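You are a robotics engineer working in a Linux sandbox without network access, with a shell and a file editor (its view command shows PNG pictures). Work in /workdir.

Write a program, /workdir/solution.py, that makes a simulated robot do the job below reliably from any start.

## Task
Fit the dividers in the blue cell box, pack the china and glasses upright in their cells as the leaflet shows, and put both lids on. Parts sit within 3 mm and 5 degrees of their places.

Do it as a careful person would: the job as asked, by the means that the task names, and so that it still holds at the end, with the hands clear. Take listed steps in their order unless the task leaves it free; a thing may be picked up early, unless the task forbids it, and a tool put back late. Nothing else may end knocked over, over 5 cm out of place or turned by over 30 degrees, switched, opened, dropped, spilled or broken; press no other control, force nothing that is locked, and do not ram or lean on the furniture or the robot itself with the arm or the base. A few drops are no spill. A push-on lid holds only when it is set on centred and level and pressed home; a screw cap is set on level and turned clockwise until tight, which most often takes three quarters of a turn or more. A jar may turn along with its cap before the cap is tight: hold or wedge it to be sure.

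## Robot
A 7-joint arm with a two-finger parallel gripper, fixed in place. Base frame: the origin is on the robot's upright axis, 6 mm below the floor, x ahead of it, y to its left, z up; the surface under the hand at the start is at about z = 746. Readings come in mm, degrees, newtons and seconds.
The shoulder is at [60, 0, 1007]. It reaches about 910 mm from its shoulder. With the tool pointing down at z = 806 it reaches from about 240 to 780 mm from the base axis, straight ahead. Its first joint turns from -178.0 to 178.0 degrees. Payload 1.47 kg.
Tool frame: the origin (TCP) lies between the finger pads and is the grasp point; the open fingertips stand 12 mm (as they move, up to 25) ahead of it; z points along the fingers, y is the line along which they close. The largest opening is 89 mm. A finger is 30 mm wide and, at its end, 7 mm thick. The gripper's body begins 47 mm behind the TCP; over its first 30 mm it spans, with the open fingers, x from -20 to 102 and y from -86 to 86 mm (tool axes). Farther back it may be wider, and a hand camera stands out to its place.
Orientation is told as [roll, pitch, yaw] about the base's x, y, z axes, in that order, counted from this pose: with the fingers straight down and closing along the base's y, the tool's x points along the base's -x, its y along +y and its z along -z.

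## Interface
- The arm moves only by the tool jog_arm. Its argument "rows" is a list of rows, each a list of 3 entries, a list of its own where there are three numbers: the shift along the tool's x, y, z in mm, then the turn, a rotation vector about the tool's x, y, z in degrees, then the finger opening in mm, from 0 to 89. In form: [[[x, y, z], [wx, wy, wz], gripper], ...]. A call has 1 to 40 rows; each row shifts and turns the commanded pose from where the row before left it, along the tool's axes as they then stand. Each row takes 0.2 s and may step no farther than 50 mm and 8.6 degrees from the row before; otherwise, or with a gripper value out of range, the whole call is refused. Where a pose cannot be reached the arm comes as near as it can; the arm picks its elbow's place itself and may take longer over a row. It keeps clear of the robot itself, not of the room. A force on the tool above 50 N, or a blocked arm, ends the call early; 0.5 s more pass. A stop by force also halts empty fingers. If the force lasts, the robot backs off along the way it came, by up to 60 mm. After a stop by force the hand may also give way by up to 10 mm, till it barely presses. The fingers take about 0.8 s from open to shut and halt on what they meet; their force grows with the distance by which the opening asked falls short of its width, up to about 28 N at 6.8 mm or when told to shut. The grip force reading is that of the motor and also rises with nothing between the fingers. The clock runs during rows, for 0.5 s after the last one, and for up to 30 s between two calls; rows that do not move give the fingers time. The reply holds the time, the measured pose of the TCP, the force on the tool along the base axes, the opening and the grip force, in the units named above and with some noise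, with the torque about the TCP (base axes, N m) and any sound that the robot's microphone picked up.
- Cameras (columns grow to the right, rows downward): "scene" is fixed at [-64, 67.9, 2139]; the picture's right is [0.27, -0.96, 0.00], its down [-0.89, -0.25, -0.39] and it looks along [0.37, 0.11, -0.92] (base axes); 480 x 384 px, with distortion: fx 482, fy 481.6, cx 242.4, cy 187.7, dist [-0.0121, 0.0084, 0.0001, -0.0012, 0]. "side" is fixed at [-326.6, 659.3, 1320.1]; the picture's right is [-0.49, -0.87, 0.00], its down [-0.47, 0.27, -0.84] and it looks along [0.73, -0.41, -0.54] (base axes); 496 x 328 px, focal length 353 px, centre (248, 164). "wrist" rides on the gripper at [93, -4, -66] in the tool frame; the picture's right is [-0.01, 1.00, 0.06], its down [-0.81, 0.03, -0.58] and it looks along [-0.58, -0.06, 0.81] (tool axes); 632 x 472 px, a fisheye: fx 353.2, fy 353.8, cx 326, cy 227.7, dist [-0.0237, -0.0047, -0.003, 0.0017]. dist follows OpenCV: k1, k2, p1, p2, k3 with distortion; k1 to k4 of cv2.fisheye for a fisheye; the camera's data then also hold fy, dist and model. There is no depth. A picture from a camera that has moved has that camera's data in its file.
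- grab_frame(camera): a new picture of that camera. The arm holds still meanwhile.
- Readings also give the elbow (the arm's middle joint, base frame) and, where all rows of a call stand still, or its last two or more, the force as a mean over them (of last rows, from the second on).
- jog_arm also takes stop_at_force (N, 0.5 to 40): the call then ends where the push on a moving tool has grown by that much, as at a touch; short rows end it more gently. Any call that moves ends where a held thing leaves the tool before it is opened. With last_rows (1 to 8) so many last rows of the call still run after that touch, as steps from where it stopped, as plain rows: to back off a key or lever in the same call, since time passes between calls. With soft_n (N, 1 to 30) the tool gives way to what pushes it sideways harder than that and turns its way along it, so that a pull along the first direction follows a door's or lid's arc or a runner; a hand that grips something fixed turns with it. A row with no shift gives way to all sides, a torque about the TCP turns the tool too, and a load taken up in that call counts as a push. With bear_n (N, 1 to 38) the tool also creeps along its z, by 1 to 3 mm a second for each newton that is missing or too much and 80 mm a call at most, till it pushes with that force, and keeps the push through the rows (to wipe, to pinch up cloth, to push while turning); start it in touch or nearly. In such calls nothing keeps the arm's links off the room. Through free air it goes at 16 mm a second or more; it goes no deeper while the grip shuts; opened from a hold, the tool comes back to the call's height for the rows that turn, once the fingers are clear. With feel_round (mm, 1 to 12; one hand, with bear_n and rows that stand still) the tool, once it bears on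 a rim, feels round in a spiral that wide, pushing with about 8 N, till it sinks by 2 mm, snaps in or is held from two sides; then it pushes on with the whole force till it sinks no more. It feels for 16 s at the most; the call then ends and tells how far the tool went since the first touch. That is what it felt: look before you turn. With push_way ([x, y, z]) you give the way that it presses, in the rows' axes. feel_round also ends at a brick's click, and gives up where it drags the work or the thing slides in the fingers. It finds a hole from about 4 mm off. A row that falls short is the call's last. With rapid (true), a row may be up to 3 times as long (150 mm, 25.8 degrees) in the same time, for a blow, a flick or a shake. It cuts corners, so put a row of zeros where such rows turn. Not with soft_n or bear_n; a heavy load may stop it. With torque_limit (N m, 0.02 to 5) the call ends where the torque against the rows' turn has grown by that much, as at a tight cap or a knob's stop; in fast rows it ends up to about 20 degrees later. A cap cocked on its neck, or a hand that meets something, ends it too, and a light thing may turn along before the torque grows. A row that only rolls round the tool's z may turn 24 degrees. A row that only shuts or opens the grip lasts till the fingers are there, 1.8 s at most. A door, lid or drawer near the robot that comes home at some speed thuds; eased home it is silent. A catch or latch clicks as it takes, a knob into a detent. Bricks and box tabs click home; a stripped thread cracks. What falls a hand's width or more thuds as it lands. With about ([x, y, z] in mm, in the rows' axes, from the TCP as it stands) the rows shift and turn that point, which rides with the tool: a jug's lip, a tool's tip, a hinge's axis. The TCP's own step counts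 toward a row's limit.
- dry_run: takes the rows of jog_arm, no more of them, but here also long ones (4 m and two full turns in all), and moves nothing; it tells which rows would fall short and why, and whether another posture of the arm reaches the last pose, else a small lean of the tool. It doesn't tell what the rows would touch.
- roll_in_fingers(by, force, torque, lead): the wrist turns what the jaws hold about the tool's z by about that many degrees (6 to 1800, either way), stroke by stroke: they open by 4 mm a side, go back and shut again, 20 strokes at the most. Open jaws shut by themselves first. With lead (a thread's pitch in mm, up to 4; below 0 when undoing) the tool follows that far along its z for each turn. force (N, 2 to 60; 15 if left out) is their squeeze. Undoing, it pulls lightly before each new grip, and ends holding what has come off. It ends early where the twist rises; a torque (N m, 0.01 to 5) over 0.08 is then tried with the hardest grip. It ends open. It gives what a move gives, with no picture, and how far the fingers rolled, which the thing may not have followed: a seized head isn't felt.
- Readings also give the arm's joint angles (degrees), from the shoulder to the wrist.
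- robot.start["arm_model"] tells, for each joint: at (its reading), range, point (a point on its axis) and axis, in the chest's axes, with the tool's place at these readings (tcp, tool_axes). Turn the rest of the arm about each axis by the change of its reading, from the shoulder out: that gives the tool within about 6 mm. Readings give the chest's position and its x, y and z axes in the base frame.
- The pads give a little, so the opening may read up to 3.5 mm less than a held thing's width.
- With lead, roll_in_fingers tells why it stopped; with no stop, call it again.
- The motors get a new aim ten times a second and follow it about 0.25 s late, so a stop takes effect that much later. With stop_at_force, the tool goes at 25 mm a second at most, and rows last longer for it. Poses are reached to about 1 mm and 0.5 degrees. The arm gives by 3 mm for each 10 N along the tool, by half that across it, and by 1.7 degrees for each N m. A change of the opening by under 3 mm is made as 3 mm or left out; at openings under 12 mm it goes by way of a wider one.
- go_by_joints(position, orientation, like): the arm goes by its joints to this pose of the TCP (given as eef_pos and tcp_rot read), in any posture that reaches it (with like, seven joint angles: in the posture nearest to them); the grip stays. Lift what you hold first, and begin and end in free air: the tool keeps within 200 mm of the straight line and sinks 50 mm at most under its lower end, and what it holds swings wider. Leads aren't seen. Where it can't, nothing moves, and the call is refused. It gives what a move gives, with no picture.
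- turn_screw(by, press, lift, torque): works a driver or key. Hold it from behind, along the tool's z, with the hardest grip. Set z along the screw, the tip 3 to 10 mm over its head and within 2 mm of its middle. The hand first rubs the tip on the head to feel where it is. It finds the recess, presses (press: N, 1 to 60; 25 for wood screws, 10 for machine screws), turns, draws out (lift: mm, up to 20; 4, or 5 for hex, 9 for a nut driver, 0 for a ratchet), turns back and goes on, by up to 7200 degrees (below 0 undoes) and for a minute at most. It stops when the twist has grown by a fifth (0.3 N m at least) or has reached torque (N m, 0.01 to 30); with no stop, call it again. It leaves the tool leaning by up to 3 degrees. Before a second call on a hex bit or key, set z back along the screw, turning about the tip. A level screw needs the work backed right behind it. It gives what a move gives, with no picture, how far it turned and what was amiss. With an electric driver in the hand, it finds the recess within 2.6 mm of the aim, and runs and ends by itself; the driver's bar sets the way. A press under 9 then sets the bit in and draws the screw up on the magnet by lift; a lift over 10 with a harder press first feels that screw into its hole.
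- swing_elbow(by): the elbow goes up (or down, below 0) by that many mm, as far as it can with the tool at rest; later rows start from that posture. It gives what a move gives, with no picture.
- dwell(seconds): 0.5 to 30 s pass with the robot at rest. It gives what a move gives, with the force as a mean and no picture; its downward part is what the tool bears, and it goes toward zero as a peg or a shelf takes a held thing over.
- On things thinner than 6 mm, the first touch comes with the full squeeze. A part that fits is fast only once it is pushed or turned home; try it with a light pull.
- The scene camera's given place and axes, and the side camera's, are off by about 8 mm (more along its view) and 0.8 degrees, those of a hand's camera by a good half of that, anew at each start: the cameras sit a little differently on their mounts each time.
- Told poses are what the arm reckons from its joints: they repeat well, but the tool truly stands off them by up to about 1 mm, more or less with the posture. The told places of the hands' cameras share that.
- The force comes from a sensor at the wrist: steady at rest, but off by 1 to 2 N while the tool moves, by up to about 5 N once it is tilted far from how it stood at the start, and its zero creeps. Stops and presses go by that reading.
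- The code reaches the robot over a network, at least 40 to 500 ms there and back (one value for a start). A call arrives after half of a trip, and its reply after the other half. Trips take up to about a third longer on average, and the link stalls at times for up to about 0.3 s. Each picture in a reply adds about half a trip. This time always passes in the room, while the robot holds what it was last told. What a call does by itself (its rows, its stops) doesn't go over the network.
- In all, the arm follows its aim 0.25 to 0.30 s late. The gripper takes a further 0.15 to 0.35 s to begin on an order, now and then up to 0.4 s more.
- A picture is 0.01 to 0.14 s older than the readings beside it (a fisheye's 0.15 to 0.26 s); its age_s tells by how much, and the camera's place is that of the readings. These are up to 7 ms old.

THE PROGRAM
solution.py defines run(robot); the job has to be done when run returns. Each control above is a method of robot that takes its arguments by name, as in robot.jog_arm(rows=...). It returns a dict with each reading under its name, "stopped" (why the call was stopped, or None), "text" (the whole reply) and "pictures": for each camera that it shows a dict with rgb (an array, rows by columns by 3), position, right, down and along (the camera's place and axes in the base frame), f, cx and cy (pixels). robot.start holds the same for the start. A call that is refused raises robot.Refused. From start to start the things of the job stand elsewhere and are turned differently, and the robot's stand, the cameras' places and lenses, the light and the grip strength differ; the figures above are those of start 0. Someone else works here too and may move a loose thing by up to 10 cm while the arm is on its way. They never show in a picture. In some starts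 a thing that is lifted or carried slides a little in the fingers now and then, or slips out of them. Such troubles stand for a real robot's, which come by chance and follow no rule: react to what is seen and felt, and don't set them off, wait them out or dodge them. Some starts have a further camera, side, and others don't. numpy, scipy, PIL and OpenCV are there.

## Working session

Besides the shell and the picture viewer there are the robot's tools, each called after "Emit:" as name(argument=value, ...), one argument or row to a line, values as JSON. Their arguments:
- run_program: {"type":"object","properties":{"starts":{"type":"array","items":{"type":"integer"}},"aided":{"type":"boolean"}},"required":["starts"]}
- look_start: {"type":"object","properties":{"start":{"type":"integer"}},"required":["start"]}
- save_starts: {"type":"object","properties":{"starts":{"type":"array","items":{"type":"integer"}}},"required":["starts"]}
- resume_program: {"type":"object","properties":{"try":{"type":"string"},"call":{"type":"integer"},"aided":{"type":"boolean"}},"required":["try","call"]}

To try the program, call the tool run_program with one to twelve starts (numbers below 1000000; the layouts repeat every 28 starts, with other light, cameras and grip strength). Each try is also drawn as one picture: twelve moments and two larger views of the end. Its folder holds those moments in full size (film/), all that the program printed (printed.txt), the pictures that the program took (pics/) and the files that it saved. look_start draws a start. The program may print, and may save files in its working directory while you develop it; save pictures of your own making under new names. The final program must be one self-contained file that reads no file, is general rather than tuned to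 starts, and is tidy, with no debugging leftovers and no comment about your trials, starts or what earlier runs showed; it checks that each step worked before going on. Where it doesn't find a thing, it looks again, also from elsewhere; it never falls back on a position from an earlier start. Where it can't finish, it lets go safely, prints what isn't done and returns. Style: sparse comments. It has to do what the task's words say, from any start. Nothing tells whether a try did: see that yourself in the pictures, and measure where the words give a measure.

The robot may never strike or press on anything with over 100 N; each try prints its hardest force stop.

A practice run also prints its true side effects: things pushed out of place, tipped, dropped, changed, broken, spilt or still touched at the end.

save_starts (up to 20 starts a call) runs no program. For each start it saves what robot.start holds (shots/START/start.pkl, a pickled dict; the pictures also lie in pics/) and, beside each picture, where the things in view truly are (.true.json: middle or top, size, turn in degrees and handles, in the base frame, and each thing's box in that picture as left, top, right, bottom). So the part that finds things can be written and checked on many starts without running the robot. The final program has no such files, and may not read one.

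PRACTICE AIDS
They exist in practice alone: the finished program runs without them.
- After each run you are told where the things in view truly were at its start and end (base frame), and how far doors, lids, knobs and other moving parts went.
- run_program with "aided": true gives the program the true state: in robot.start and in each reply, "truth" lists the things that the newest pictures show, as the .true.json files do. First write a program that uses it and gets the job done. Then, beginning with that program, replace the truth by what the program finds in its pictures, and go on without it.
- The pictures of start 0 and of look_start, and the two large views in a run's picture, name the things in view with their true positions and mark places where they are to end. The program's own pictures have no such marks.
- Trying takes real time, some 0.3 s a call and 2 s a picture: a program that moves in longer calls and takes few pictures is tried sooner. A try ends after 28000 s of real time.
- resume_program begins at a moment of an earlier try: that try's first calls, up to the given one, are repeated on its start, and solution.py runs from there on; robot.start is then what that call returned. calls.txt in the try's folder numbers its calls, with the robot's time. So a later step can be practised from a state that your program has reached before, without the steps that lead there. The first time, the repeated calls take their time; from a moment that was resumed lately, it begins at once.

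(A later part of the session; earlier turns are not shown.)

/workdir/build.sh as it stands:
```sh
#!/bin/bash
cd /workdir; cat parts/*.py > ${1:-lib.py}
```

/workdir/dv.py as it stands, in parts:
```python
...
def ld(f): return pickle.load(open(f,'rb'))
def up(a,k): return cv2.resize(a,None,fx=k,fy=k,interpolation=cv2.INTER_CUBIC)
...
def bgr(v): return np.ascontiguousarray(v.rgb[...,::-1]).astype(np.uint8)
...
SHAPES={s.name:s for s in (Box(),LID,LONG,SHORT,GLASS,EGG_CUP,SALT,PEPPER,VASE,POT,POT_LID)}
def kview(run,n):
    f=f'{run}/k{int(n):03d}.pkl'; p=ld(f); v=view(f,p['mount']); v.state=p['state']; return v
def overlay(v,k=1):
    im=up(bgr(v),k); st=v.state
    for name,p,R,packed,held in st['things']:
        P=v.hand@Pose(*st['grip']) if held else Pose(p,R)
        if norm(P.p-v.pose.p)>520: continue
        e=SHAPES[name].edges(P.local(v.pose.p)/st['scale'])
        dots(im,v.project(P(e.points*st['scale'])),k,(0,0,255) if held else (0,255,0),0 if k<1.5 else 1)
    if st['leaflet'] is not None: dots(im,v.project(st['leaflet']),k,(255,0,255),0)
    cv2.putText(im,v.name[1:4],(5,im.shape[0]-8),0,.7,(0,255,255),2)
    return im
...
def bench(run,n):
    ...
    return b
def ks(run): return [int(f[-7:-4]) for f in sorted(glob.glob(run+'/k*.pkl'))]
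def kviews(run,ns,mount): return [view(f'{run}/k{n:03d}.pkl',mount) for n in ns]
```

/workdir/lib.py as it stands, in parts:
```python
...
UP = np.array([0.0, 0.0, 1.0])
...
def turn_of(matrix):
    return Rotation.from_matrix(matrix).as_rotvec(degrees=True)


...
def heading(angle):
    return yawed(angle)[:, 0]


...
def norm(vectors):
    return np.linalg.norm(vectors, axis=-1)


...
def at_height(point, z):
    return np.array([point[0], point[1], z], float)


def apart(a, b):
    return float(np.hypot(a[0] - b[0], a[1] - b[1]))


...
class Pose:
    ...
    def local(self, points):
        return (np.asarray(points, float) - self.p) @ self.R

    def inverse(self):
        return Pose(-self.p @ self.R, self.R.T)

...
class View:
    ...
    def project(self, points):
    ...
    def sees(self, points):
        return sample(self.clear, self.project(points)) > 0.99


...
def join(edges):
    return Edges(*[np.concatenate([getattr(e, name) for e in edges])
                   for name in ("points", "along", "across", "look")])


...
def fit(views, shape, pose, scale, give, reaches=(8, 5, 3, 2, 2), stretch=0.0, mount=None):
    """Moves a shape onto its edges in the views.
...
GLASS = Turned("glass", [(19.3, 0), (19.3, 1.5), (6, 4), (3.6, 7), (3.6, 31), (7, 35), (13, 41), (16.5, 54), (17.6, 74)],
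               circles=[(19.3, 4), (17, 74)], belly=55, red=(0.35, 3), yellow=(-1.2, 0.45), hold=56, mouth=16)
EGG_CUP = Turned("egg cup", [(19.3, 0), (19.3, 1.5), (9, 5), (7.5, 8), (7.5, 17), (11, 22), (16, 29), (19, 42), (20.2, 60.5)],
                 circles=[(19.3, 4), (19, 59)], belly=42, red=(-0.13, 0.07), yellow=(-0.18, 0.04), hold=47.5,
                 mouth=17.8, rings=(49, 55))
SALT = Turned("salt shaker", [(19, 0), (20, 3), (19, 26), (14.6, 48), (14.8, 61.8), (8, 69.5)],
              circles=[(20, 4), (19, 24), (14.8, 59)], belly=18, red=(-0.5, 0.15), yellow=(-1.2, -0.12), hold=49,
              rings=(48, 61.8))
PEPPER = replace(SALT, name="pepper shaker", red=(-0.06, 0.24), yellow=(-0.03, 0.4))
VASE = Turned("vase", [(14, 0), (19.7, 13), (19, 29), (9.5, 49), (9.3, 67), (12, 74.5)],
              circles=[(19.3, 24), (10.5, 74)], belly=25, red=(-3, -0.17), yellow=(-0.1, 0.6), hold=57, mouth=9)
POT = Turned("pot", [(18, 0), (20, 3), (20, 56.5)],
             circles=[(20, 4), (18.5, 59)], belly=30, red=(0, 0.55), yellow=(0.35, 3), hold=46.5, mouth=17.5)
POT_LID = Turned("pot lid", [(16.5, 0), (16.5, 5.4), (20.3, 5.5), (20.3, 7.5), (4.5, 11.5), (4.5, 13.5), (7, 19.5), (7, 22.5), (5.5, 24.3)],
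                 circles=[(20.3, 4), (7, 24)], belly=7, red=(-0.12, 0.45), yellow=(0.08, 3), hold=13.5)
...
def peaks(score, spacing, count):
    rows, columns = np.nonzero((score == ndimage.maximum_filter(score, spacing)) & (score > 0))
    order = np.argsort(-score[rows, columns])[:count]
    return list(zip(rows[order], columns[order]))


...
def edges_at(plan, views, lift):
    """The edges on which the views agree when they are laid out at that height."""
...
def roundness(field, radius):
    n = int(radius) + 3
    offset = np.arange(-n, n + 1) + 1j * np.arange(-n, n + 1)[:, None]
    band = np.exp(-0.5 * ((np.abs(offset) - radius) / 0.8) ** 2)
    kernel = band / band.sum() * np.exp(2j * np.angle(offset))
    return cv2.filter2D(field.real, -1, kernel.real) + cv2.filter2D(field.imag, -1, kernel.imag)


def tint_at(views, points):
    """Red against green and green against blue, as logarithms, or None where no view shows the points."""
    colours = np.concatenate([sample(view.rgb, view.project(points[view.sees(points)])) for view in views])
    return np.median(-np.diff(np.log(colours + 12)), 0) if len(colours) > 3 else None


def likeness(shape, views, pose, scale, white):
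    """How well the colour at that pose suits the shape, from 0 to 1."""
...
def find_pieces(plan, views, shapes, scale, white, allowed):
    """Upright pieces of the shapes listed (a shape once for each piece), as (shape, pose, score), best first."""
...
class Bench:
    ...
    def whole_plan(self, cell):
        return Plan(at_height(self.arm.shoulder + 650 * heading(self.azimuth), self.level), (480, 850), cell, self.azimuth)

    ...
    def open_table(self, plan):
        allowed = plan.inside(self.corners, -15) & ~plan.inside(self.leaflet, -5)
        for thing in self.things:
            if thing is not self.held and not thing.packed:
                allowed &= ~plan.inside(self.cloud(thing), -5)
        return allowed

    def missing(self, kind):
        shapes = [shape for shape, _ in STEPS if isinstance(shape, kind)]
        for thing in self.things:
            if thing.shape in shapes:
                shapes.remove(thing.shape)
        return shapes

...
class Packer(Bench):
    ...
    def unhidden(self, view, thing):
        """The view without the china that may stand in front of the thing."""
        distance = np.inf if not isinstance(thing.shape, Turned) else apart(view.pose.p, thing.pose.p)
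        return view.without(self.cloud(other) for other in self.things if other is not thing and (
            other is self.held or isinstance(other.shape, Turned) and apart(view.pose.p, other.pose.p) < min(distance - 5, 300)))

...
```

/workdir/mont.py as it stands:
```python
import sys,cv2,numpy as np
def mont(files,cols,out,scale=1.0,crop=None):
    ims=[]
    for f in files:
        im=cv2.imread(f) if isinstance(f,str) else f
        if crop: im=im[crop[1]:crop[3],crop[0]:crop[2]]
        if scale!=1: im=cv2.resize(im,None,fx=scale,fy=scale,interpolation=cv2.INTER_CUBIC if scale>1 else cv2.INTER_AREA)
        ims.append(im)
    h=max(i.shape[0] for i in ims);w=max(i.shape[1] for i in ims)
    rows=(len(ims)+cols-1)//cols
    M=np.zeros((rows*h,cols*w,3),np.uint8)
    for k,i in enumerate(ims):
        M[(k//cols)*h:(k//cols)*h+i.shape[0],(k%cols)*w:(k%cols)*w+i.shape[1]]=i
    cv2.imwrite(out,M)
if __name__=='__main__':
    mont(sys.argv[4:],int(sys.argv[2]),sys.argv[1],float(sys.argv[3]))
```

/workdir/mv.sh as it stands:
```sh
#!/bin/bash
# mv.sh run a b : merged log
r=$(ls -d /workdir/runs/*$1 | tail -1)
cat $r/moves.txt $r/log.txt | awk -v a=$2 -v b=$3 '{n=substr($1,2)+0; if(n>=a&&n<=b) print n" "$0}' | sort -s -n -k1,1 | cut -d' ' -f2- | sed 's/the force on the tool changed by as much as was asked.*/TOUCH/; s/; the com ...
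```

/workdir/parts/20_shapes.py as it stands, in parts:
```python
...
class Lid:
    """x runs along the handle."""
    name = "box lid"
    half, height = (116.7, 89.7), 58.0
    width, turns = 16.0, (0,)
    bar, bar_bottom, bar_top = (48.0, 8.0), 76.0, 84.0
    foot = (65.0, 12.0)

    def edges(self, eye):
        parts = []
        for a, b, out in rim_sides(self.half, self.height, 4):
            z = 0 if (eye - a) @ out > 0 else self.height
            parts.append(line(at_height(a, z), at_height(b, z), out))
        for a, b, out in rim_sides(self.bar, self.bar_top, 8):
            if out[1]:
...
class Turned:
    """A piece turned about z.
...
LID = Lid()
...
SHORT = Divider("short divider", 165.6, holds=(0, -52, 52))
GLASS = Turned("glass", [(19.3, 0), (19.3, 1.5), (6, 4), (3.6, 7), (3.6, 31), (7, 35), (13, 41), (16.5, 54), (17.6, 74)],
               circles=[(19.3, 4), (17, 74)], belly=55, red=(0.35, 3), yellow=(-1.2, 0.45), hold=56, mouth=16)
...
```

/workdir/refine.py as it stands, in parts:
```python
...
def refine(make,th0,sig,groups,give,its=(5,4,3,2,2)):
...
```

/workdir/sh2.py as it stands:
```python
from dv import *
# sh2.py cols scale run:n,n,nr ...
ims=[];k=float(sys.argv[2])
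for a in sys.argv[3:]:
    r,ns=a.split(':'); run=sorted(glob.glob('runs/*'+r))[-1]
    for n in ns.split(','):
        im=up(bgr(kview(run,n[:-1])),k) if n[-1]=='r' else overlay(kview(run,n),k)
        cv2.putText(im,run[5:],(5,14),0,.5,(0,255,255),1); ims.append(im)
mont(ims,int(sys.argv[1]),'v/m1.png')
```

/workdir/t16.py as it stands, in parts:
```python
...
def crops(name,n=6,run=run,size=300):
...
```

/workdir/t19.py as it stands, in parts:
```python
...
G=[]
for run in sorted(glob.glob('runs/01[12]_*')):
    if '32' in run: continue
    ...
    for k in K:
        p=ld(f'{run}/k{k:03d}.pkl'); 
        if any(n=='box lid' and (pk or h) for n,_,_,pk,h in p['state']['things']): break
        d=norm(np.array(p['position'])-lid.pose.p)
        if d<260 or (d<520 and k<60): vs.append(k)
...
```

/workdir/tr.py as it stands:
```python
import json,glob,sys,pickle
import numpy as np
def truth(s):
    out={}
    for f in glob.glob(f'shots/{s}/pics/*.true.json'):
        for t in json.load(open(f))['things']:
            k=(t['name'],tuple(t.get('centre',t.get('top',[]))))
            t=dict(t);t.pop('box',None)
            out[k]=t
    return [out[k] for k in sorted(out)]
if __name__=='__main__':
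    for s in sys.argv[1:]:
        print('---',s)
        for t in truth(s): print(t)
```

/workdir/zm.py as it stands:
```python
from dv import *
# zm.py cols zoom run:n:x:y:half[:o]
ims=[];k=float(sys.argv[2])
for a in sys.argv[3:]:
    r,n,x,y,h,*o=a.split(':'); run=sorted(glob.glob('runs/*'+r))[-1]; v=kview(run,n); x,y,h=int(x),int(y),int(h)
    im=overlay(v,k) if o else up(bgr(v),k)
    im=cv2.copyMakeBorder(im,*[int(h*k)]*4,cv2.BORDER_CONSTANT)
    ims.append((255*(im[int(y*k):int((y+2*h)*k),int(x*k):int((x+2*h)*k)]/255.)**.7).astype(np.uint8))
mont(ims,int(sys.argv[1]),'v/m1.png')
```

```bash
cd /workdir && cat > t20.py <<'E'
from refine import *
RUNS=[r for r in sorted(glob.glob('runs/01[12]_*')) if '32' not in r]
IDX={}
for run in RUNS:
    IDX[run]=[(k,np.array(p['position']),p['state']) for k in ks(run) for p in [ld(f'{run}/k{k:03d}.pkl')]]
def groups(names,limit=90):
    C=[]
    for run in RUNS:
        for k,eye,st in IDX[run]:
            for i,(nm,p,R,packed,held) in enumerate(st['things']):
                d=norm(eye-p-UP*35)
                if nm in names and not packed and not held and d<300: C.append((d,run,k,i))
    rng=np.random.default_rng(0); C.sort(key=lambda c:c[0]+rng.uniform(0,250)); G=[]
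    for d,run,k,i in C:
        if len(G)>=limit: break
        b=bench(run,k); t=b.things[i]; v=b.unhidden(kview(run,k),t)
        f=fit([v],t.shape,t.pose,b.scale,[3,3,0,0,0,0],(5,3,2))
        if f.seen>0.8 and f.quality>0.4: G.append((v,f.pose,b.scale))
    return G
for shape,names in ((GLASS,['glass']),(EGG_CUP,['egg cup']),(SALT,['salt shaker','pepper shaker']),(VASE,['vase']),(POT,['pot']),(POT_LID,['pot lid'])):
    n=len(shape.profile); ring_idx=[int(np.argmin(abs(shape.profile[:,1]-z))) for z in shape.rings] if shape is SALT else None
    def make(t):
        pr=np.c_[t[:n],np.r_[0,t[n:2*n-1]]]
        for i in range(1,n): pr[i,1]=max(pr[i,1],pr[i-1,1]+0.05)
        return replace(shape,profile=pr,mouth=t[2*n-1] if shape.mouth else 0,rings=tuple(pr[ring_idx,1]) if ring_idx else tuple(t[2*n:]))
    t0=np.r_[shape.profile[:,0],shape.profile[1:,1],shape.mouth,shape.rings]
    t=refine(make,t0,[1.0]*len(t0),groups(names),[2,2,.6,0,0,0],(4,3,3,2,2,2))
    m=make(t); print(shape.name,[(round(float(r),1),round(float(z),1)) for r,z in m.profile],'mouth',round(m.mouth,1),np.round(m.rings,1),flush=True)
E
python3 t20.py
```

```text
n 90 q 0.83 min 0.63 pose mean [ 0.09 -0.05  0.    0.    0.    0.  ] sd [0.27 0.32 0.26 0.   0.   0.  ]
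glass [(19.2, 0.0), (19.2, 1.1), (6.0, 4.0), (3.6, 7.0), (3.6, 31.0), (7.0, 35.0), (13.9, 41.5), (17.0, 53.9), (18.2, 74.2)] mouth 16.3 []
n 90 q 0.86 min 0.68 pose mean [-0.19  0.1   0.08  0.    0.    0.  ] sd [0.36 0.29 0.33 0.   0.   0.  ]
egg cup [(19.1, 0.0), (19.3, 0.6), (9.0, 5.0), (7.5, 8.0), (7.6, 17.0), (11.1, 22.0), (17.3, 29.6), (19.7, 41.8), (20.4, 60.1)] mouth 17.8 [50.6 56.7]
n 90 q 0.80 min 0.59 pose mean [ 0.06  0.   -0.01  0.    0.    0.  ] sd [0.36 0.26 0.2  0.   0.   0.  ]
salt shaker [(19.0, 0.0), (19.7, 1.6), (18.6, 25.5), (14.9, 48.7), (14.8, 62.4), (7.6, 68.6)] mouth 0 [48.7 62.4]
n 60 q 0.75 min 0.61 pose mean [ 0.14  0.03 -0.    0.    0.    0.  ] sd [0.45 0.25 0.14 0.   0.   0.  ]
vase [(14.2, 0.0), (19.1, 12.6), (18.9, 29.7), (9.6, 49.5), (9.2, 67.0), (12.4, 74.5)] mouth 9.8 []
n 90 q 0.88 min 0.74 pose mean [-0.1   0.01  0.02  0.    0.    0.  ] sd [0.34 0.16 0.28 0.   0.   0.  ]
pot [(17.0, 0.0), (19.8, 3.6), (20.2, 56.0)] mouth 17.1 []
n 90 q 0.84 min 0.38 pose mean [ 0.13  0.01 -0.    0.    0.    0.  ] sd [0.49 0.85 0.13 0.   0.   0.  ]
pot lid [(15.4, 0.0), (16.5, 5.4), (20.0, 6.1), (20.3, 7.1), (4.5, 11.5), (4.5, 13.5), (7.0, 19.5), (6.2, 22.0), (6.3, 22.1)] mouth 0 []
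```

```bash
cd /workdir && python3 - <<'E'
p='parts/20_shapes.py'; s=open(p).read()
a=s.index('GLASS = Turned')
s=s[:a]+'''GLASS = Turned("glass", [(19.2, 0), (19.2, 1.1), (6, 4), (3.6, 7), (3.6, 31), (7, 35), (13.9, 41.5), (17, 53.9),
                         (18.2, 74.2)],
               circles=[(19.3, 4), (17, 74)], belly=55, red=(0.35, 3), yellow=(-1.2, 0.45), hold=56, mouth=16.3)
EGG_CUP = Turned("egg cup", [(19.2, 0), (19.2, 0.8), (9, 5), (7.5, 8), (7.5, 17), (11, 22), (17.3, 29.6),
                             (19.7, 41.8), (20.4, 60.1)],
                 circles=[(19.3, 4), (19, 59)], belly=42, red=(-0.13, 0.07), yellow=(-0.18, 0.04), hold=46.5,
                 mouth=17.8, rings=(50.6, 56.7))
SALT = Turned("salt shaker", [(19, 0), (19.7, 1.6), (18.6, 25.5), (14.9, 48.7), (14.8, 62.4), (7.6, 68.6)],
              circles=[(20, 4), (19, 24), (14.8, 59)], belly=18, red=(-0.5, 0.15), yellow=(-1.2, -0.12), hold=49,
              rings=(48.7, 62.4))
PEPPER = replace(SALT, name="pepper shaker", red=(-0.06, 0.24), yellow=(-0.03, 0.4))
VASE = Turned("vase", [(14.2, 0), (19.1, 12.6), (18.9, 29.7), (9.6, 49.5), (9.2, 67), (12.4, 74.5)],
              circles=[(19.3, 24), (10.5, 74)], belly=25, red=(-3, -0.17), yellow=(-0.1, 0.6), hold=57, mouth=9.8)
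POT = Turned("pot", [(17, 0), (19.8, 3.6), (20.2, 56)],
             circles=[(20, 4), (18.5, 59)], belly=30, red=(0, 0.55), yellow=(0.35, 3), hold=45.5, mouth=17.1)
POT_LID = Turned("pot lid", [(15.4, 0), (16.5, 5.4), (20.2, 5.5), (20.3, 7.1), (4.5, 11.5), (4.5, 13.5), (7, 19.5),
                             (6.3, 22.1)],
                 circles=[(20.3, 4), (7, 24)], belly=7, red=(-0.12, 0.45), yellow=(0.08, 3), hold=13.5)


'''
s=s.replace("half, height = (116.7, 89.7), 58.0","half, height = (117.0, 90.1), 60.0").replace("width, turns = 16.0, (0,)","width, turns = 15.2, (0,)")
s=s.replace("(48.0, 8.0), 76.0, 84.0","(48.0, 7.6), 78.1, 86.7").replace("foot = (65.0, 12.0)","foot = (63.5, 11.6)")
open(p,'w').write(s)
E
./build.sh; cat > t21.py <<'E'
from t16 import *
mont(crops('pot lid',6,'runs/012_start28')+crops('pot lid',6,'runs/012_start33')+crops('egg cup',3,'runs/012_start33')+crops('pot',3,'runs/012_start33'),6,'v/m1.png')
E
python3 t21.py
```

```text
(no output)
```

View /workdir/v/m1.png

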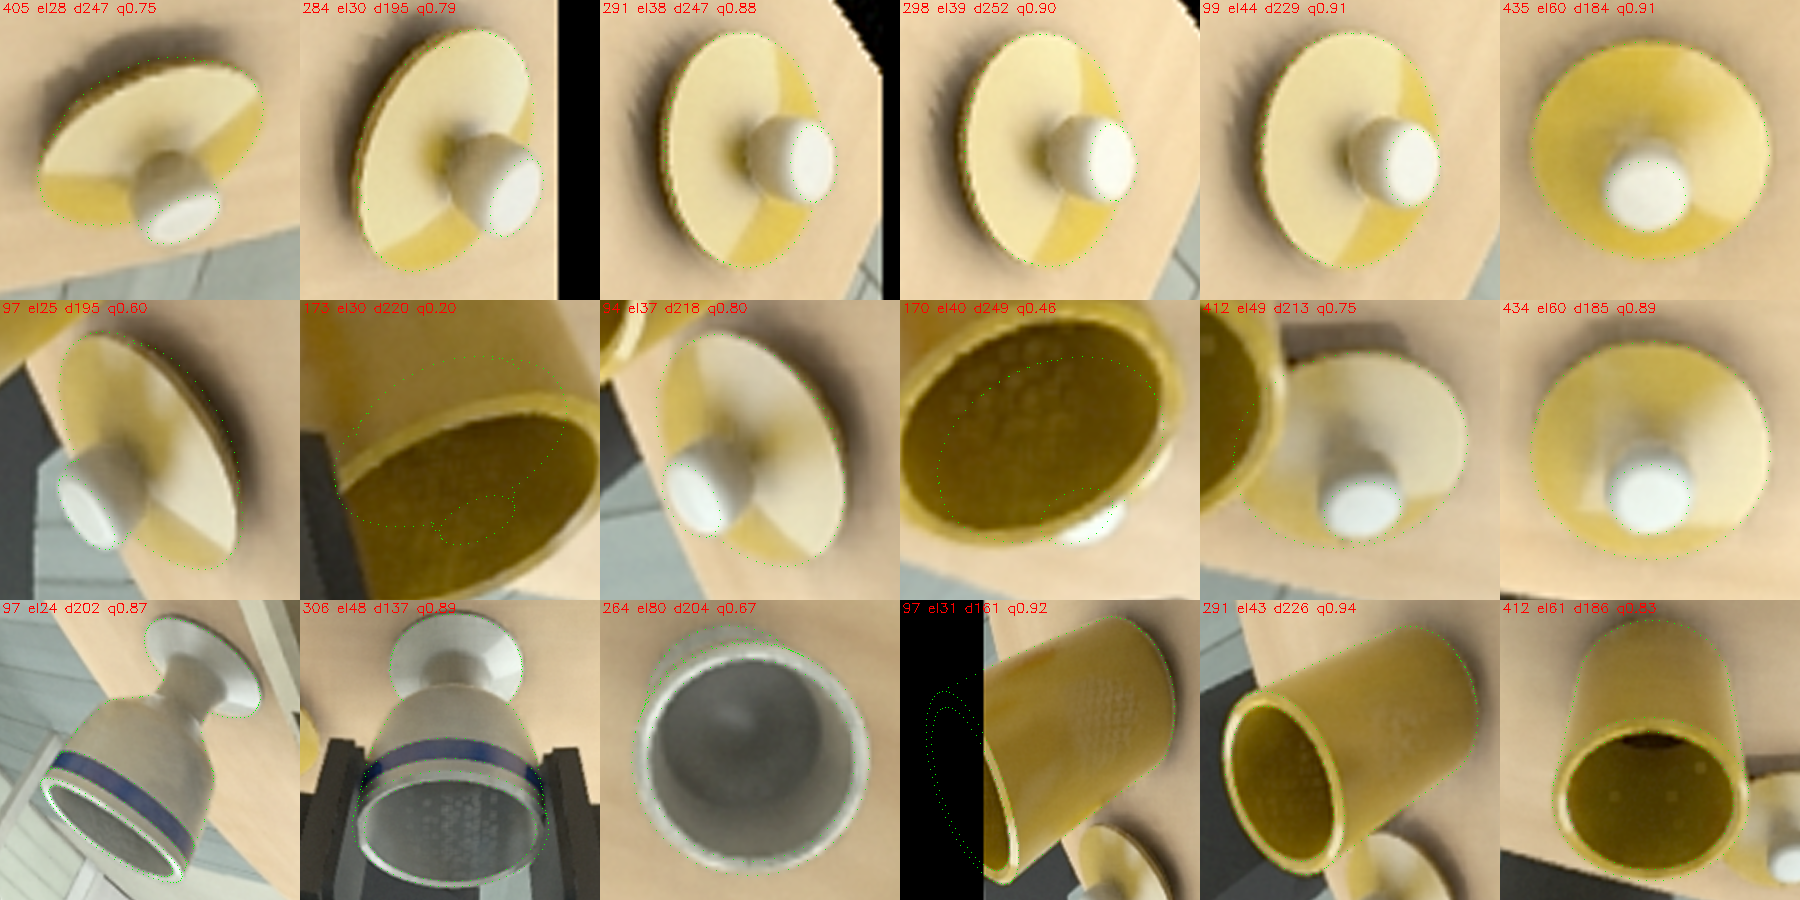

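```bash
cd /workdir && sed -i 's/\[(15.4, 0), (16.5, 5.4), (20.2, 5.5), (20.3, 7.1)/[(13.5, 0), (16, 5.7), (20.1, 5.8), (20.3, 7.1)/; s/(6.3, 22.1)\]/(5.9, 22.3)]/' parts/20_shapes.py && ./build.sh && cat > t22.py <<'E'
from dv import *
import collections
D=collections.defaultdict(list)
for run in sorted(glob.glob('runs/'+sys.argv[1]+'*')):
    if run.endswith('012_start32'): continue
    ref=None
    for k in ks(run):
        p=ld(f'{run}/k{k:03d}.pkl'); st=p['state']
        held=[t for t in st['things'] if t[4]]
        if not held: ref=None; prev=k; continue
        sh=SHAPES[held[0][0]]; v=kview(run,k); sc=st['scale']
        if ref is None:
            v0=kview(run,prev); P=v0.hand@Pose(*st['grip'])
            if isinstance(sh,Turned) or sh is LID:
                P=fit([v0],sh,Pose(at_height(P.p,st['level']),P.R),sc,[3,3,.5,0,0,sh is LID],(5,3,2,2)).pose
            ref=v0.hand.inverse()@P
        if v.gap<sh.width*sc-5: continue
        P=v.hand@ref
        give=[4,1,4,1,5,0] if isinstance(sh,Turned) else [3,1,3,0,3,0.5]
        f=fit([v],sh,P,sc,give,(6,4,3,2,2))
        d=np.r_[P.local(f.pose.p),turn_of(P.R.T@f.pose.R),f.quality]
        if norm(d[:3])>3 or norm(d[3:6])>2.2 or f.quality<0.45: print(run[5:],k,sh.name,d)
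        else: D[sh.name].append(d)
for n,d in D.items(): print(n,len(d),'mean',np.mean(d,0),'sd',np.std(d,0),'qmin %.2f'%np.min(d,0)[-1])
E
python3 t22.py 012
```

```text
012_start28 272 egg cup [ 0.21  0.21  2.47  0.01 -2.07 -0.    0.38]
012_start29 339 salt shaker [ 0.1  -0.51  1.93 -0.49 -2.22  0.    0.62]
012_start29 419 pot lid [-0.28  0.24  2.05 -0.03 -4.56 -0.    0.79]
012_start29 422 pot lid [-0.38  0.02  1.73  0.   -3.55 -0.    0.74]
012_start30 226 glass [ 2.99  0.33  1.41  0.21 -2.2  -0.    0.43]
012_start30 229 glass [ 0.34 -0.24 -1.09 -0.49  0.65  0.    0.28]
012_start30 423 vase [ 1.92  0.33 -0.06  0.3  -0.63 -0.    0.36]
012_start30 425 vase [ 2.72  0.23 -0.37  0.29 -0.66  0.    0.43]
012_start30 428 vase [-0.38 -0.27  0.29 -0.59  0.83  0.    0.4 ]
012_start30 469 pot lid [ 0.57  0.24  0.57  0.08 -2.93 -0.    0.71]
012_start31 336 egg cup [ 0.14  0.5   0.69 -0.07 -1.65  0.    0.25]
012_start31 339 egg cup [-0.06 -0.45  0.38 -0.32  0.    0.    0.34]
012_start31 445 pot lid [ 0.44 -0.33  1.09  0.15 -4.85 -0.    0.78]
012_start31 447 pot lid [ 0.52 -0.08  1.54 -0.06 -5.24  0.    0.82]
012_start33 444 pot lid [ 0.03  0.13  0.98  0.06 -3.14 -0.    0.71]
012_start33 449 pot lid [-1.54 -0.37  1.06 -0.09  5.01 -0.    0.56]
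long divider 40 mean [-0.   -0.06 -0.36 -0.    0.05 -0.06  0.82] sd [0.82 0.23 0.75 0.   0.47 0.13 0.1 ] qmin 0.47
short divider 56 mean [-0.07  0.   -0.28  0.    0.01 -0.02  0.83] sd [0.56 0.32 0.79 0.   0.81 0.09 0.15] qmin 0.50
glass 74 mean [-0.16  0.08  0.38  0.08 -0.2  -0.    0.77] sd [0.47 0.31 0.38 0.33 0.17 0.   0.08] qmin 0.50
egg cup 77 mean [-1.06  0.07  0.77 -0.01  0.27 -0.    0.81] sd [0.63 0.26 0.41 0.26 0.45 0.   0.12] qmin 0.52
salt shaker 19 mean [-0.14 -0.11  0.56 -0.06 -0.6   0.    0.73] sd [0.7  0.62 0.99 0.49 0.95 0.   0.08] qmin 0.54
pepper shaker 20 mean [-0.44 -0.2   0.84 -0.2  -0.27 -0.    0.71] sd [0.8  0.43 0.75 0.42 0.74 0.   0.09] qmin 0.54
vase 17 mean [-0.49  0.22  0.93  0.17  0.03 -0.    0.68] sd [0.69 0.45 0.31 0.36 0.41 0.   0.08] qmin 0.51
pot 16 mean [-0.66  0.04  0.4  -0.11  0.23  0.    0.86] sd [0.65 0.19 0.41 0.18 0.3  0.   0.1 ] qmin 0.69
pot lid 13 mean [-0.53  0.02  0.95 -0.02 -0.42  0.    0.73] sd [0.66 0.27 0.8  0.1  1.33 0.   0.07] qmin 0.62
box lid 8 mean [-0.44  0.29  0.05 -0.    0.44 -0.02  0.95] sd [0.84 0.34 0.33 0.   0.59 0.05 0.05] qmin 0.83
```

```bash
cd /workdir && ./mv.sh 012_start28 266 277 130 | grep -v "box\|sight"; ./mv.sh 012_start30 218 229 130 | grep "hold\|low"; ./mv.sh 012_start30 417 428 130 | grep "hold\|low"; python3 zm.py 6 1.2 012_start28:267:330:300:130 012_start28:269:330:300:130 012_start28:272:330:300:130 012_start28:274:330:300:130 012_start30:219:330:300:130 012_start30:226:330:300:130 012_start30:418:330:300:130 012_start30:420:330:300:130 012_start30:423:330:300:130 012_start31:440:330:300:130 012_start31:445:330:300:130 012_start31:447:330:300:130
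```

```text
#266 t=389.3 [410.2,289.3,919.4] [0.1,-0.2,-114.1] F=[-0.5,-0.2,-0.5] T=[0.03,-0.06,0.0] gap=36.8 gf=27.3 q=[54,0,-15,125,-0,55,-2
#267 hold [-0.8 0.0 2.6] [-0.2 -1.7 0.0] 0.58 0.64 36.80 [-0.5 -0.2 -0.5]
#268 t=390.9 [410.3,287.2,871.3] [-0.1,0.3,-114.1] F=[-0.2,-0.1,-0.5] T=[0.03,-0.02,0.0] gap=36.8 gf=28.0 q=[54,4,-14,129,2,47,-28
#269 hold [-1.7 -0.2 5.5] [-0.2 -3.0 0.0] 0.63 0.62 36.80 [-0.2 -0.1 -0.5]
#269 SLID
#270 t=392.2 [407.2,283.2,866.3] [0.1,2.9,-114.1] F=[-0.2,-0.1,-0.6] T=[0.02,-0.02,0.0] gap=36.8 gf=28.4 q=[53,2,-14,133,3,42,-29.
#271 t=396.4 [407.4,283.7,819.1] [0.1,2.8,-114.1] F=[-0.1,-0.4,-0.5] T=[0.07,-0.01,0.0] gap=36.8 gf=28.1 q=[57,9,-18,135,7,35,-32.
#271 lowered [-0.2 0.6 1.6] [-0.1 -0.4 -0.5] True
#273 t=398.1 [407.5,283.9,819.2] [0.1,2.9,-114.1] F=[-0.3,-0.5,-0.1] T=[0.09,-0.04,0.0] gap=46.0 gf=0.1 q=[57,9,-18,135,7,35,-32.0
#274 t=399.7 [407.2,283.8,877.7] [0.1,2.9,-114.1] F=[-0.3,-0.5,-0.1] T=[0.08,-0.03,0.0] gap=46.0 gf=0.0 q=[57,1,-18,132,2,44,-29.0
#275 t=401.6 [407.3,283.8,877.7] [0.1,2.9,-114.1] F=[-0.5,-0.2,0.0] T=[-0.02,-0.08,-0.01] gap=88.8 gf=0.2 q=[57,1,-18,132,2,44,-29
#276 placed [0.6 -0.0 -0.3] 0.73
#276 grip egg cup 0.00 [345.8 26.9 817.1 180.0 0.0 0.0 -0.0]
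#277 t=404.1 [368.8,156.6,877.4] [-0.2,0.2,-152.8] F=[-0.3,-0.2,0.1] T=[0.05,-0.03,0.0] gap=88.8 gf=0.0 q=[43,-17,-16,150,-6,47,5.
#219 hold [0.9 0.8 -0.2] [0.7 -0.5 0.0] 0.66 0.72 37.70 [0.7 -0.2 -0.2]
#221 hold [1.8 0.3 -0.0] [0.7 -0.8 0.0] 0.58 0.73 37.70 [0.8 -0.9 -0.8]
#224 hold [2.0 1.0 -0.6] [0.8 -0.9 0.0] 0.57 0.73 37.70 [0.3 -0.1 -1.1]
#226 hold [3.7 0.1 1.1] [0.3 -2.5 -0.0] 0.42 0.71 37.10 [0.7 -0.2 -0.7]
#228 lowered [0.9 0.2 43.3] [0.4 -0.2 -0.8] True
#418 hold [0.2 -0.6 1.6] [-0.5 -1.1 -0.0] 0.62 0.65 24.10 [0.4 -0.5 -0.2]
#420 hold [-0.8 0.7 2.2] [0.2 -1.8 0.0] 0.76 0.64 24.10 [0.6 -0.5 -0.9]
#423 hold [-0.9 4.9 2.5] [3.4 -0.8 -0.0] 0.68 0.65 23.50 [0.6 -0.4 -1.0]
#425 hold [-0.4 1.2 0.6] [0.7 0.2 0.0] 0.69 0.66 23.50 [0.4 -0.5 -0.7]
#427 lowered [0.7 0.5 1.9] [0.8 -0.6 0.2] TrueTraceback (most recent call last):
  File "/workdir/zm.py", line 5, in <module>
    r,n,x,y,h,*o=a.split(':'); run=sorted(glob.glob('runs/*'+r))[-1]; v=kview(run,n); x,y,h=int(x),int(y),int(h)
                                                                        ~~~~~^^^^^^^
  File "/workdir/dv.py", line 58, in kview
    f=f'{run}/k{int(n):03d}.pkl'; p=ld(f); v=view(f,p['mount']); v.state=p['state']; return v
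                                    ~~^^^
  File "/workdir/dv.py", line 5, in ld
    def ld(f): return pickle.load(open(f,'rb'))
                                  ~~~~^^^^^^^^
FileNotFoundError: [Errno 2] No such file or directory: 'runs/012_start28/k274.pkl'
```

View /workdir/v/m1.png

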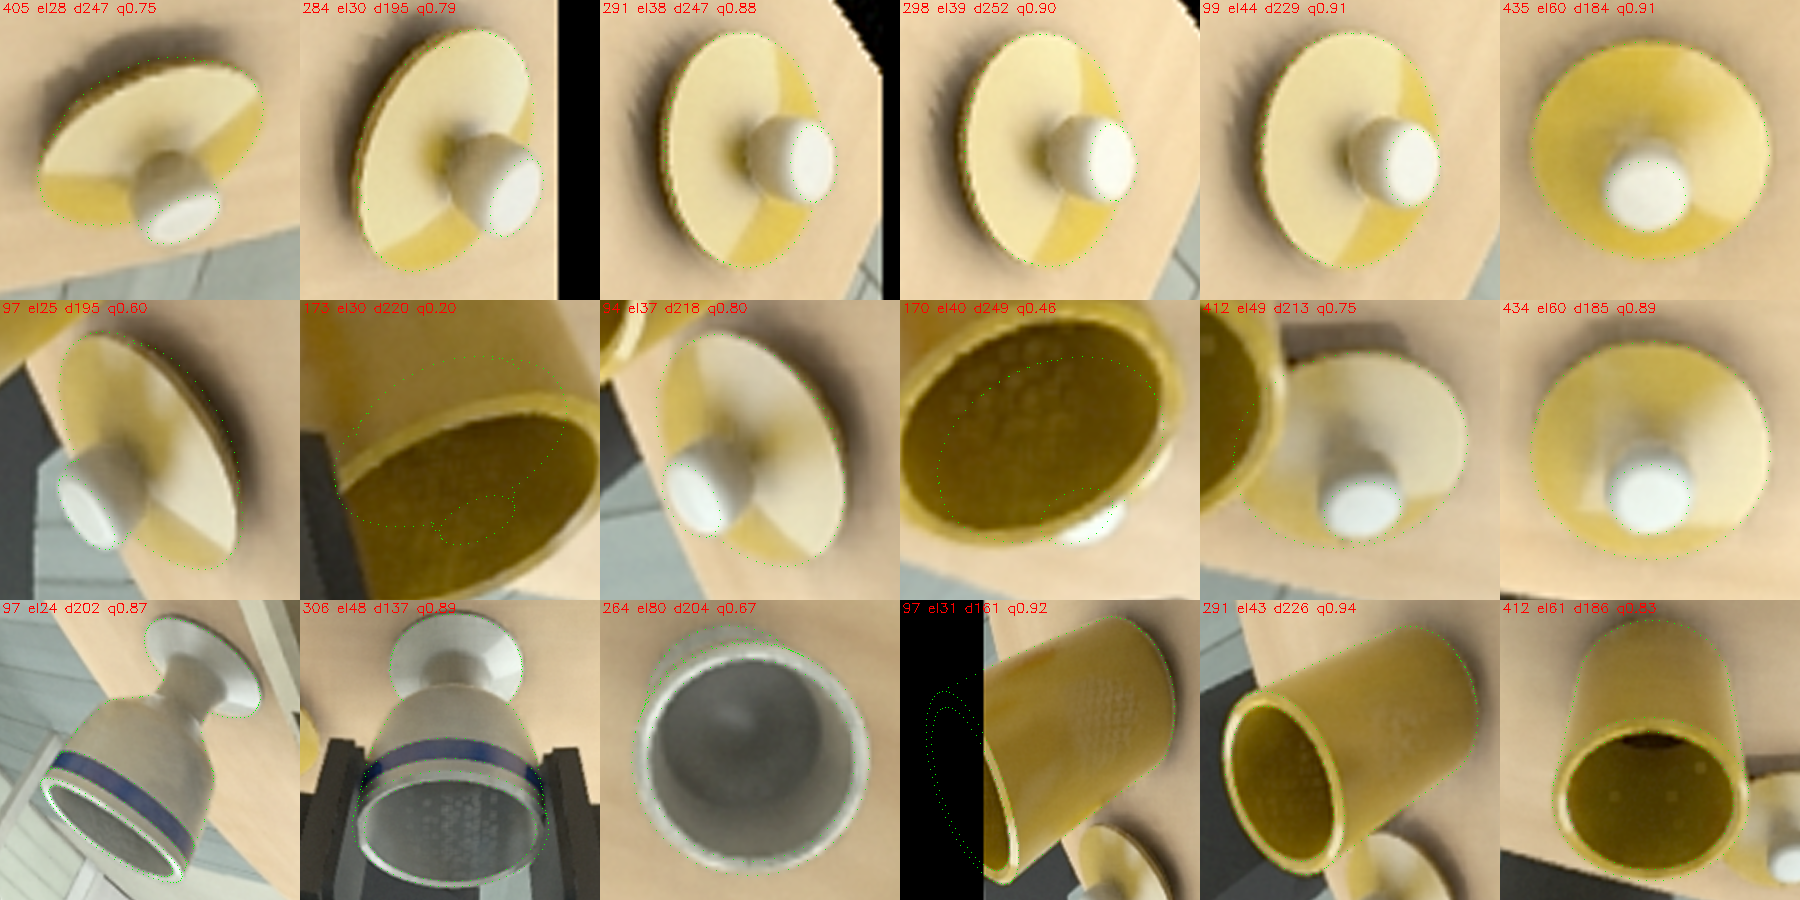

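```bash
cd /workdir && python3 - <<'E'
s=open('dv.py').read()
s=s.replace("def kview(run,n):\n","def kview(run,n):\n    n=min(ks(run),key=lambda k:abs(k-int(n)))\n")
s=s.replace("return [int(f[-7:-4]) for f in sorted(glob.glob(run+'/k*.pkl'))]","return sorted(int(f.split('/k')[-1][:-4]) for f in glob.glob(run+'/k*.pkl'))")
s=s.replace("v.name[1:4]","v.name[1:-4]")
open('dv.py','w').write(s)
E
rm v/m1.png; python3 zm.py 6 1.2 012_start28:262:330:300:130:o 012_start28:267:330:300:130:o 012_start28:269:330:300:130:o 012_start30:219:330:300:130:o 012_start30:224:330:300:130:o 012_start30:226:330:300:130:o 012_start30:418:330:300:130:o 012_start30:420:330:300:130:o 012_start30:423:330:300:130:o 012_start31:440:330:300:130:o 012_start31:445:330:300:130:o 012_start31:447:330:300:130:o
```

```text
(no output)
```

View /workdir/v/m1.png

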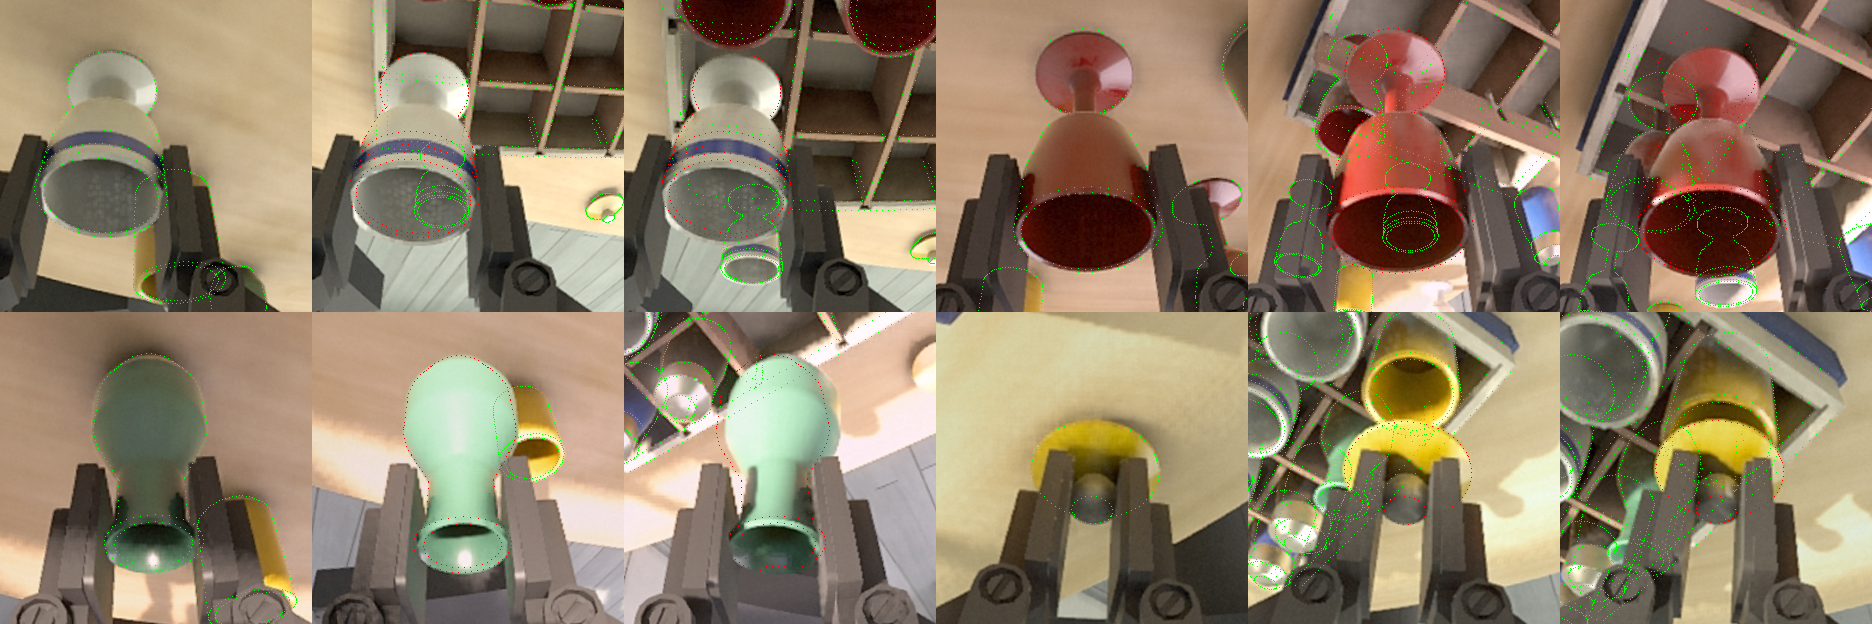

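```bash
cd /workdir && grep "divider" runs/012_start29/log.txt | head -7; cat > t23.py <<'E'
from dv import *
for run in sorted(glob.glob('runs/012*')):
    if '32' in run: continue
    K=ks(run); n=int(open(run+'/log.txt').readline().split()[0][1:]); k=[k for k in K if k>n][0]
    b=bench(run,k); b.things=b.things[:2]; V=kviews(run,[k for k in K if k<=n],b.arm.mount)
    plan=b.whole_plan(2); t=time.time()
    r=find_pieces(plan,V,b.missing(Turned),b.scale,b.white,b.open_table(plan))
    print(run[5:],' '.join(f'{s.name[:2]+s.name[-1]}{q:.2f}' for s,p,q in r[:17]),'%.1fs'%(time.time()-t))
E
python3 t23.py; python3 sh2.py 3 1 012_start29:49,52,55
```

```text
#55 divider short divider [611.9 132.1 738.8] 154.51 0.69
#55 divider long divider [622.8 154.8 738.6] 154.50 0.63
#55 divider long divider [601.1 109.2 738.8] 154.53 0.63
#55 divider short divider [590.2 86.5 739.0] 154.55 0.62
#55 divider short divider [577.0 61.5 735.2] 154.61 0.12
#55 divider short divider [610.0 176.5 732.1] 154.27 0.10
#55 divider short divider [495.6 191.2 731.5] 148.86 0.09
012_start28 pod0.87 egp0.84 egp0.83 egp0.83 egp0.82 per0.80 sar0.79 gls0.78 gls0.76 vae0.76 gls0.75 pot0.75 gls0.74 egp0.32 egp0.21 vae0.10 sar0.07 4.6s
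012_start29 pot0.90 pod0.89 egp0.85 egp0.84 egp0.83 egp0.81 gls0.79 vae0.76 gls0.76 gls0.75 sar0.74 per0.73 gls0.67 egp0.26 egp0.25 4.5s
012_start30 pot0.88 egp0.86 egp0.85 egp0.83 gls0.77 per0.76 gls0.74 sar0.73 gls0.73 egp0.72 vae0.72 gls0.72 pod0.32 egp0.29 pod0.27 egp0.17 vae0.10 4.3s
012_start31 egp0.88 pod0.85 egp0.83 egp0.81 egp0.81 sar0.81 pot0.79 gls0.79 gls0.78 gls0.76 gls0.72 vae0.71 per0.70 pod0.39 pod0.36 sar0.36 egp0.12 4.2s
012_start33 pod0.88 egp0.86 egp0.82 egp0.81 gls0.80 egp0.80 pot0.80 per0.80 sar0.78 gls0.77 gls0.76 gls0.76 vae0.73 egp0.37 pod0.23 pod0.17 vae0.13 4.1s
```

View /workdir/v/m1.png

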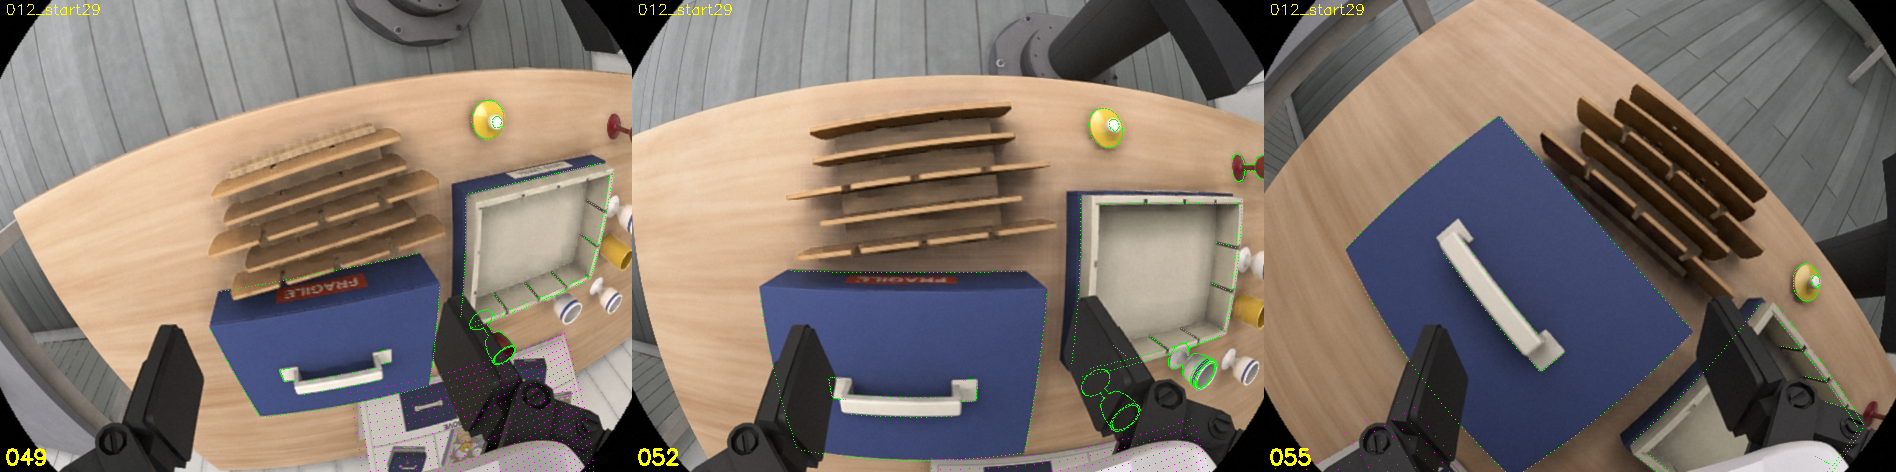

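```bash
cd /workdir && grep "found pot lid" runs/012_start30/log.txt; cat > t24.py <<'E'
from dv import *
run='runs/012_start30'
K=ks(run); n=42; k=[k for k in K if k>n][0]
b=bench(run,k); b.things=b.things[:2]; V=kviews(run,[k for k in K if k<=n],b.arm.mount)
P=[t for t in bench(run,460).things if t.shape is POT_LID][0].pose
near=sorted((v for v in V if v.sees(P(UP*7))),key=lambda v:apart(v.pose.p,P.p))[:4]
print(fit(near,POT_LID,P,b.scale,[5,5,0,0,0,0],(5,3,2)).quality, likeness(POT_LID,near,P,b.scale,b.white), b.white, [tint_at([v],P(np.array([heading(a)*12+UP*7 for a in range(0,360,15)]))) for v in near])
plan=b.whole_plan(2)
score=np.mean([roundness(edges_at(plan,V,z*b.scale),r*b.scale/2) for r,z in POT_LID.circles],0)
print([(i,round(score[at],2)) for i,at in enumerate(peaks(score*b.open_table(plan),9,80)) if apart(plan.points[at],P.p)<8])
ims=[]
for v in near:
    x,y=v.project(P(UP*10)).astype(int); ims.append(up(cv2.copyMakeBorder(bgr(v),*[50]*4,0)[y:y+100,x:x+100],3))
v=kview(run,442); ims.append(cv2.resize(bgr(v)[100:400,180:480],(300,300)))
mont(ims,5,'v/m1.png')
E
python3 t24.py
```

```text
#455 found pot lid [534.7 148.5 734.5] 0.69Traceback (most recent call last):
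  File "/workdir/t24.py", line 5, in <module>
    P=[t for t in bench(run,460).things if t.shape is POT_LID][0].pose
                  ~~~~~^^^^^^^^^
  File "/workdir/dv.py", line 80, in bench
    b.box=b.things[0]; b.arm.mount=ld(f'{run}/k{int(n):03d}.pkl')['mount']; b.arm.pose=b.arm.aim=v.hand; b.arm.gap=v.gap
                                   ~~^^^^^^^^^^^^^^^^^^^^^^^^^^^^
  File "/workdir/dv.py", line 5, in ld
    def ld(f): return pickle.load(open(f,'rb'))
                                  ~~~~^^^^^^^^
FileNotFoundError: [Errno 2] No such file or directory: 'runs/012_start30/k460.pkl'
```

View /workdir/v/m1.png

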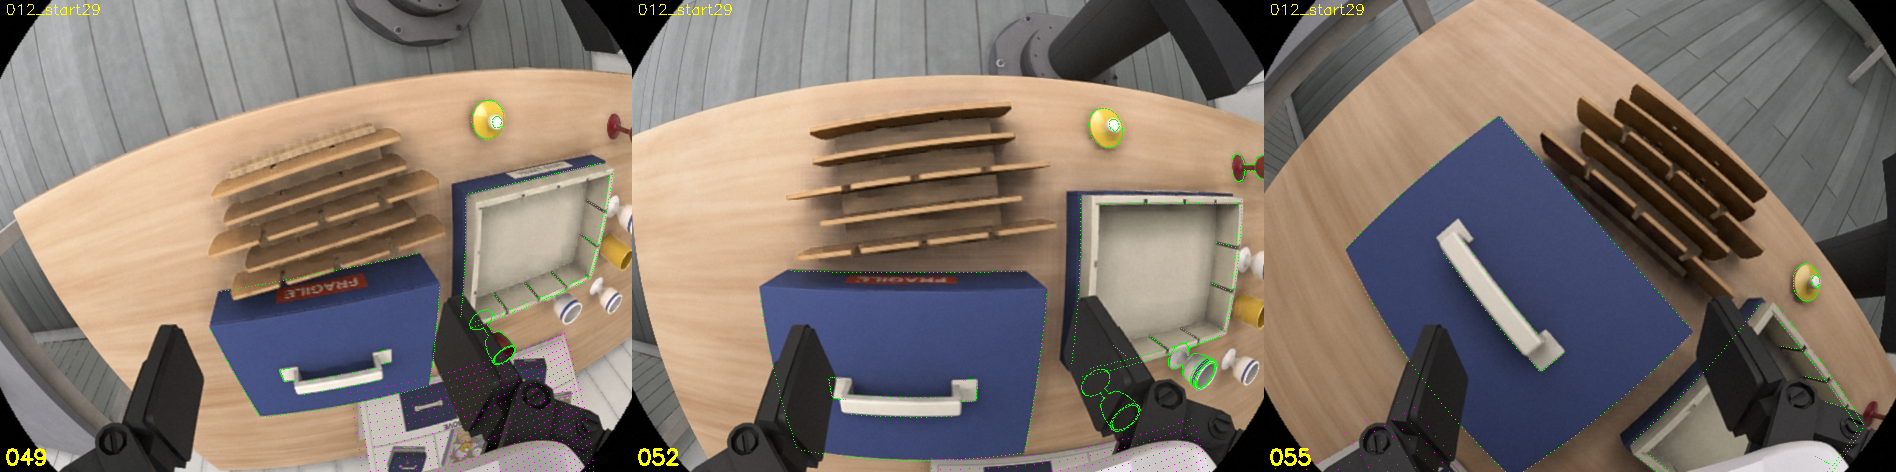

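```bash
cd /workdir && sed -i "s/b.arm.mount=ld(f'{run}\/k{int(n):03d}.pkl')\['mount'\]/b.arm.mount=ld(f'{run}\/{v.name}')['mount']/" dv.py && python3 t24.py
```

```text
0.8365247337123597 0.3630865609194888 [0.14 0.07] [array([0.1 , 0.16], dtype=float32), array([0.14, 0.29], dtype=float32), array([0.03, 0.07], dtype=float32), array([0.05, 0.07], dtype=float32)]
[(0, np.float64(0.56))]
```

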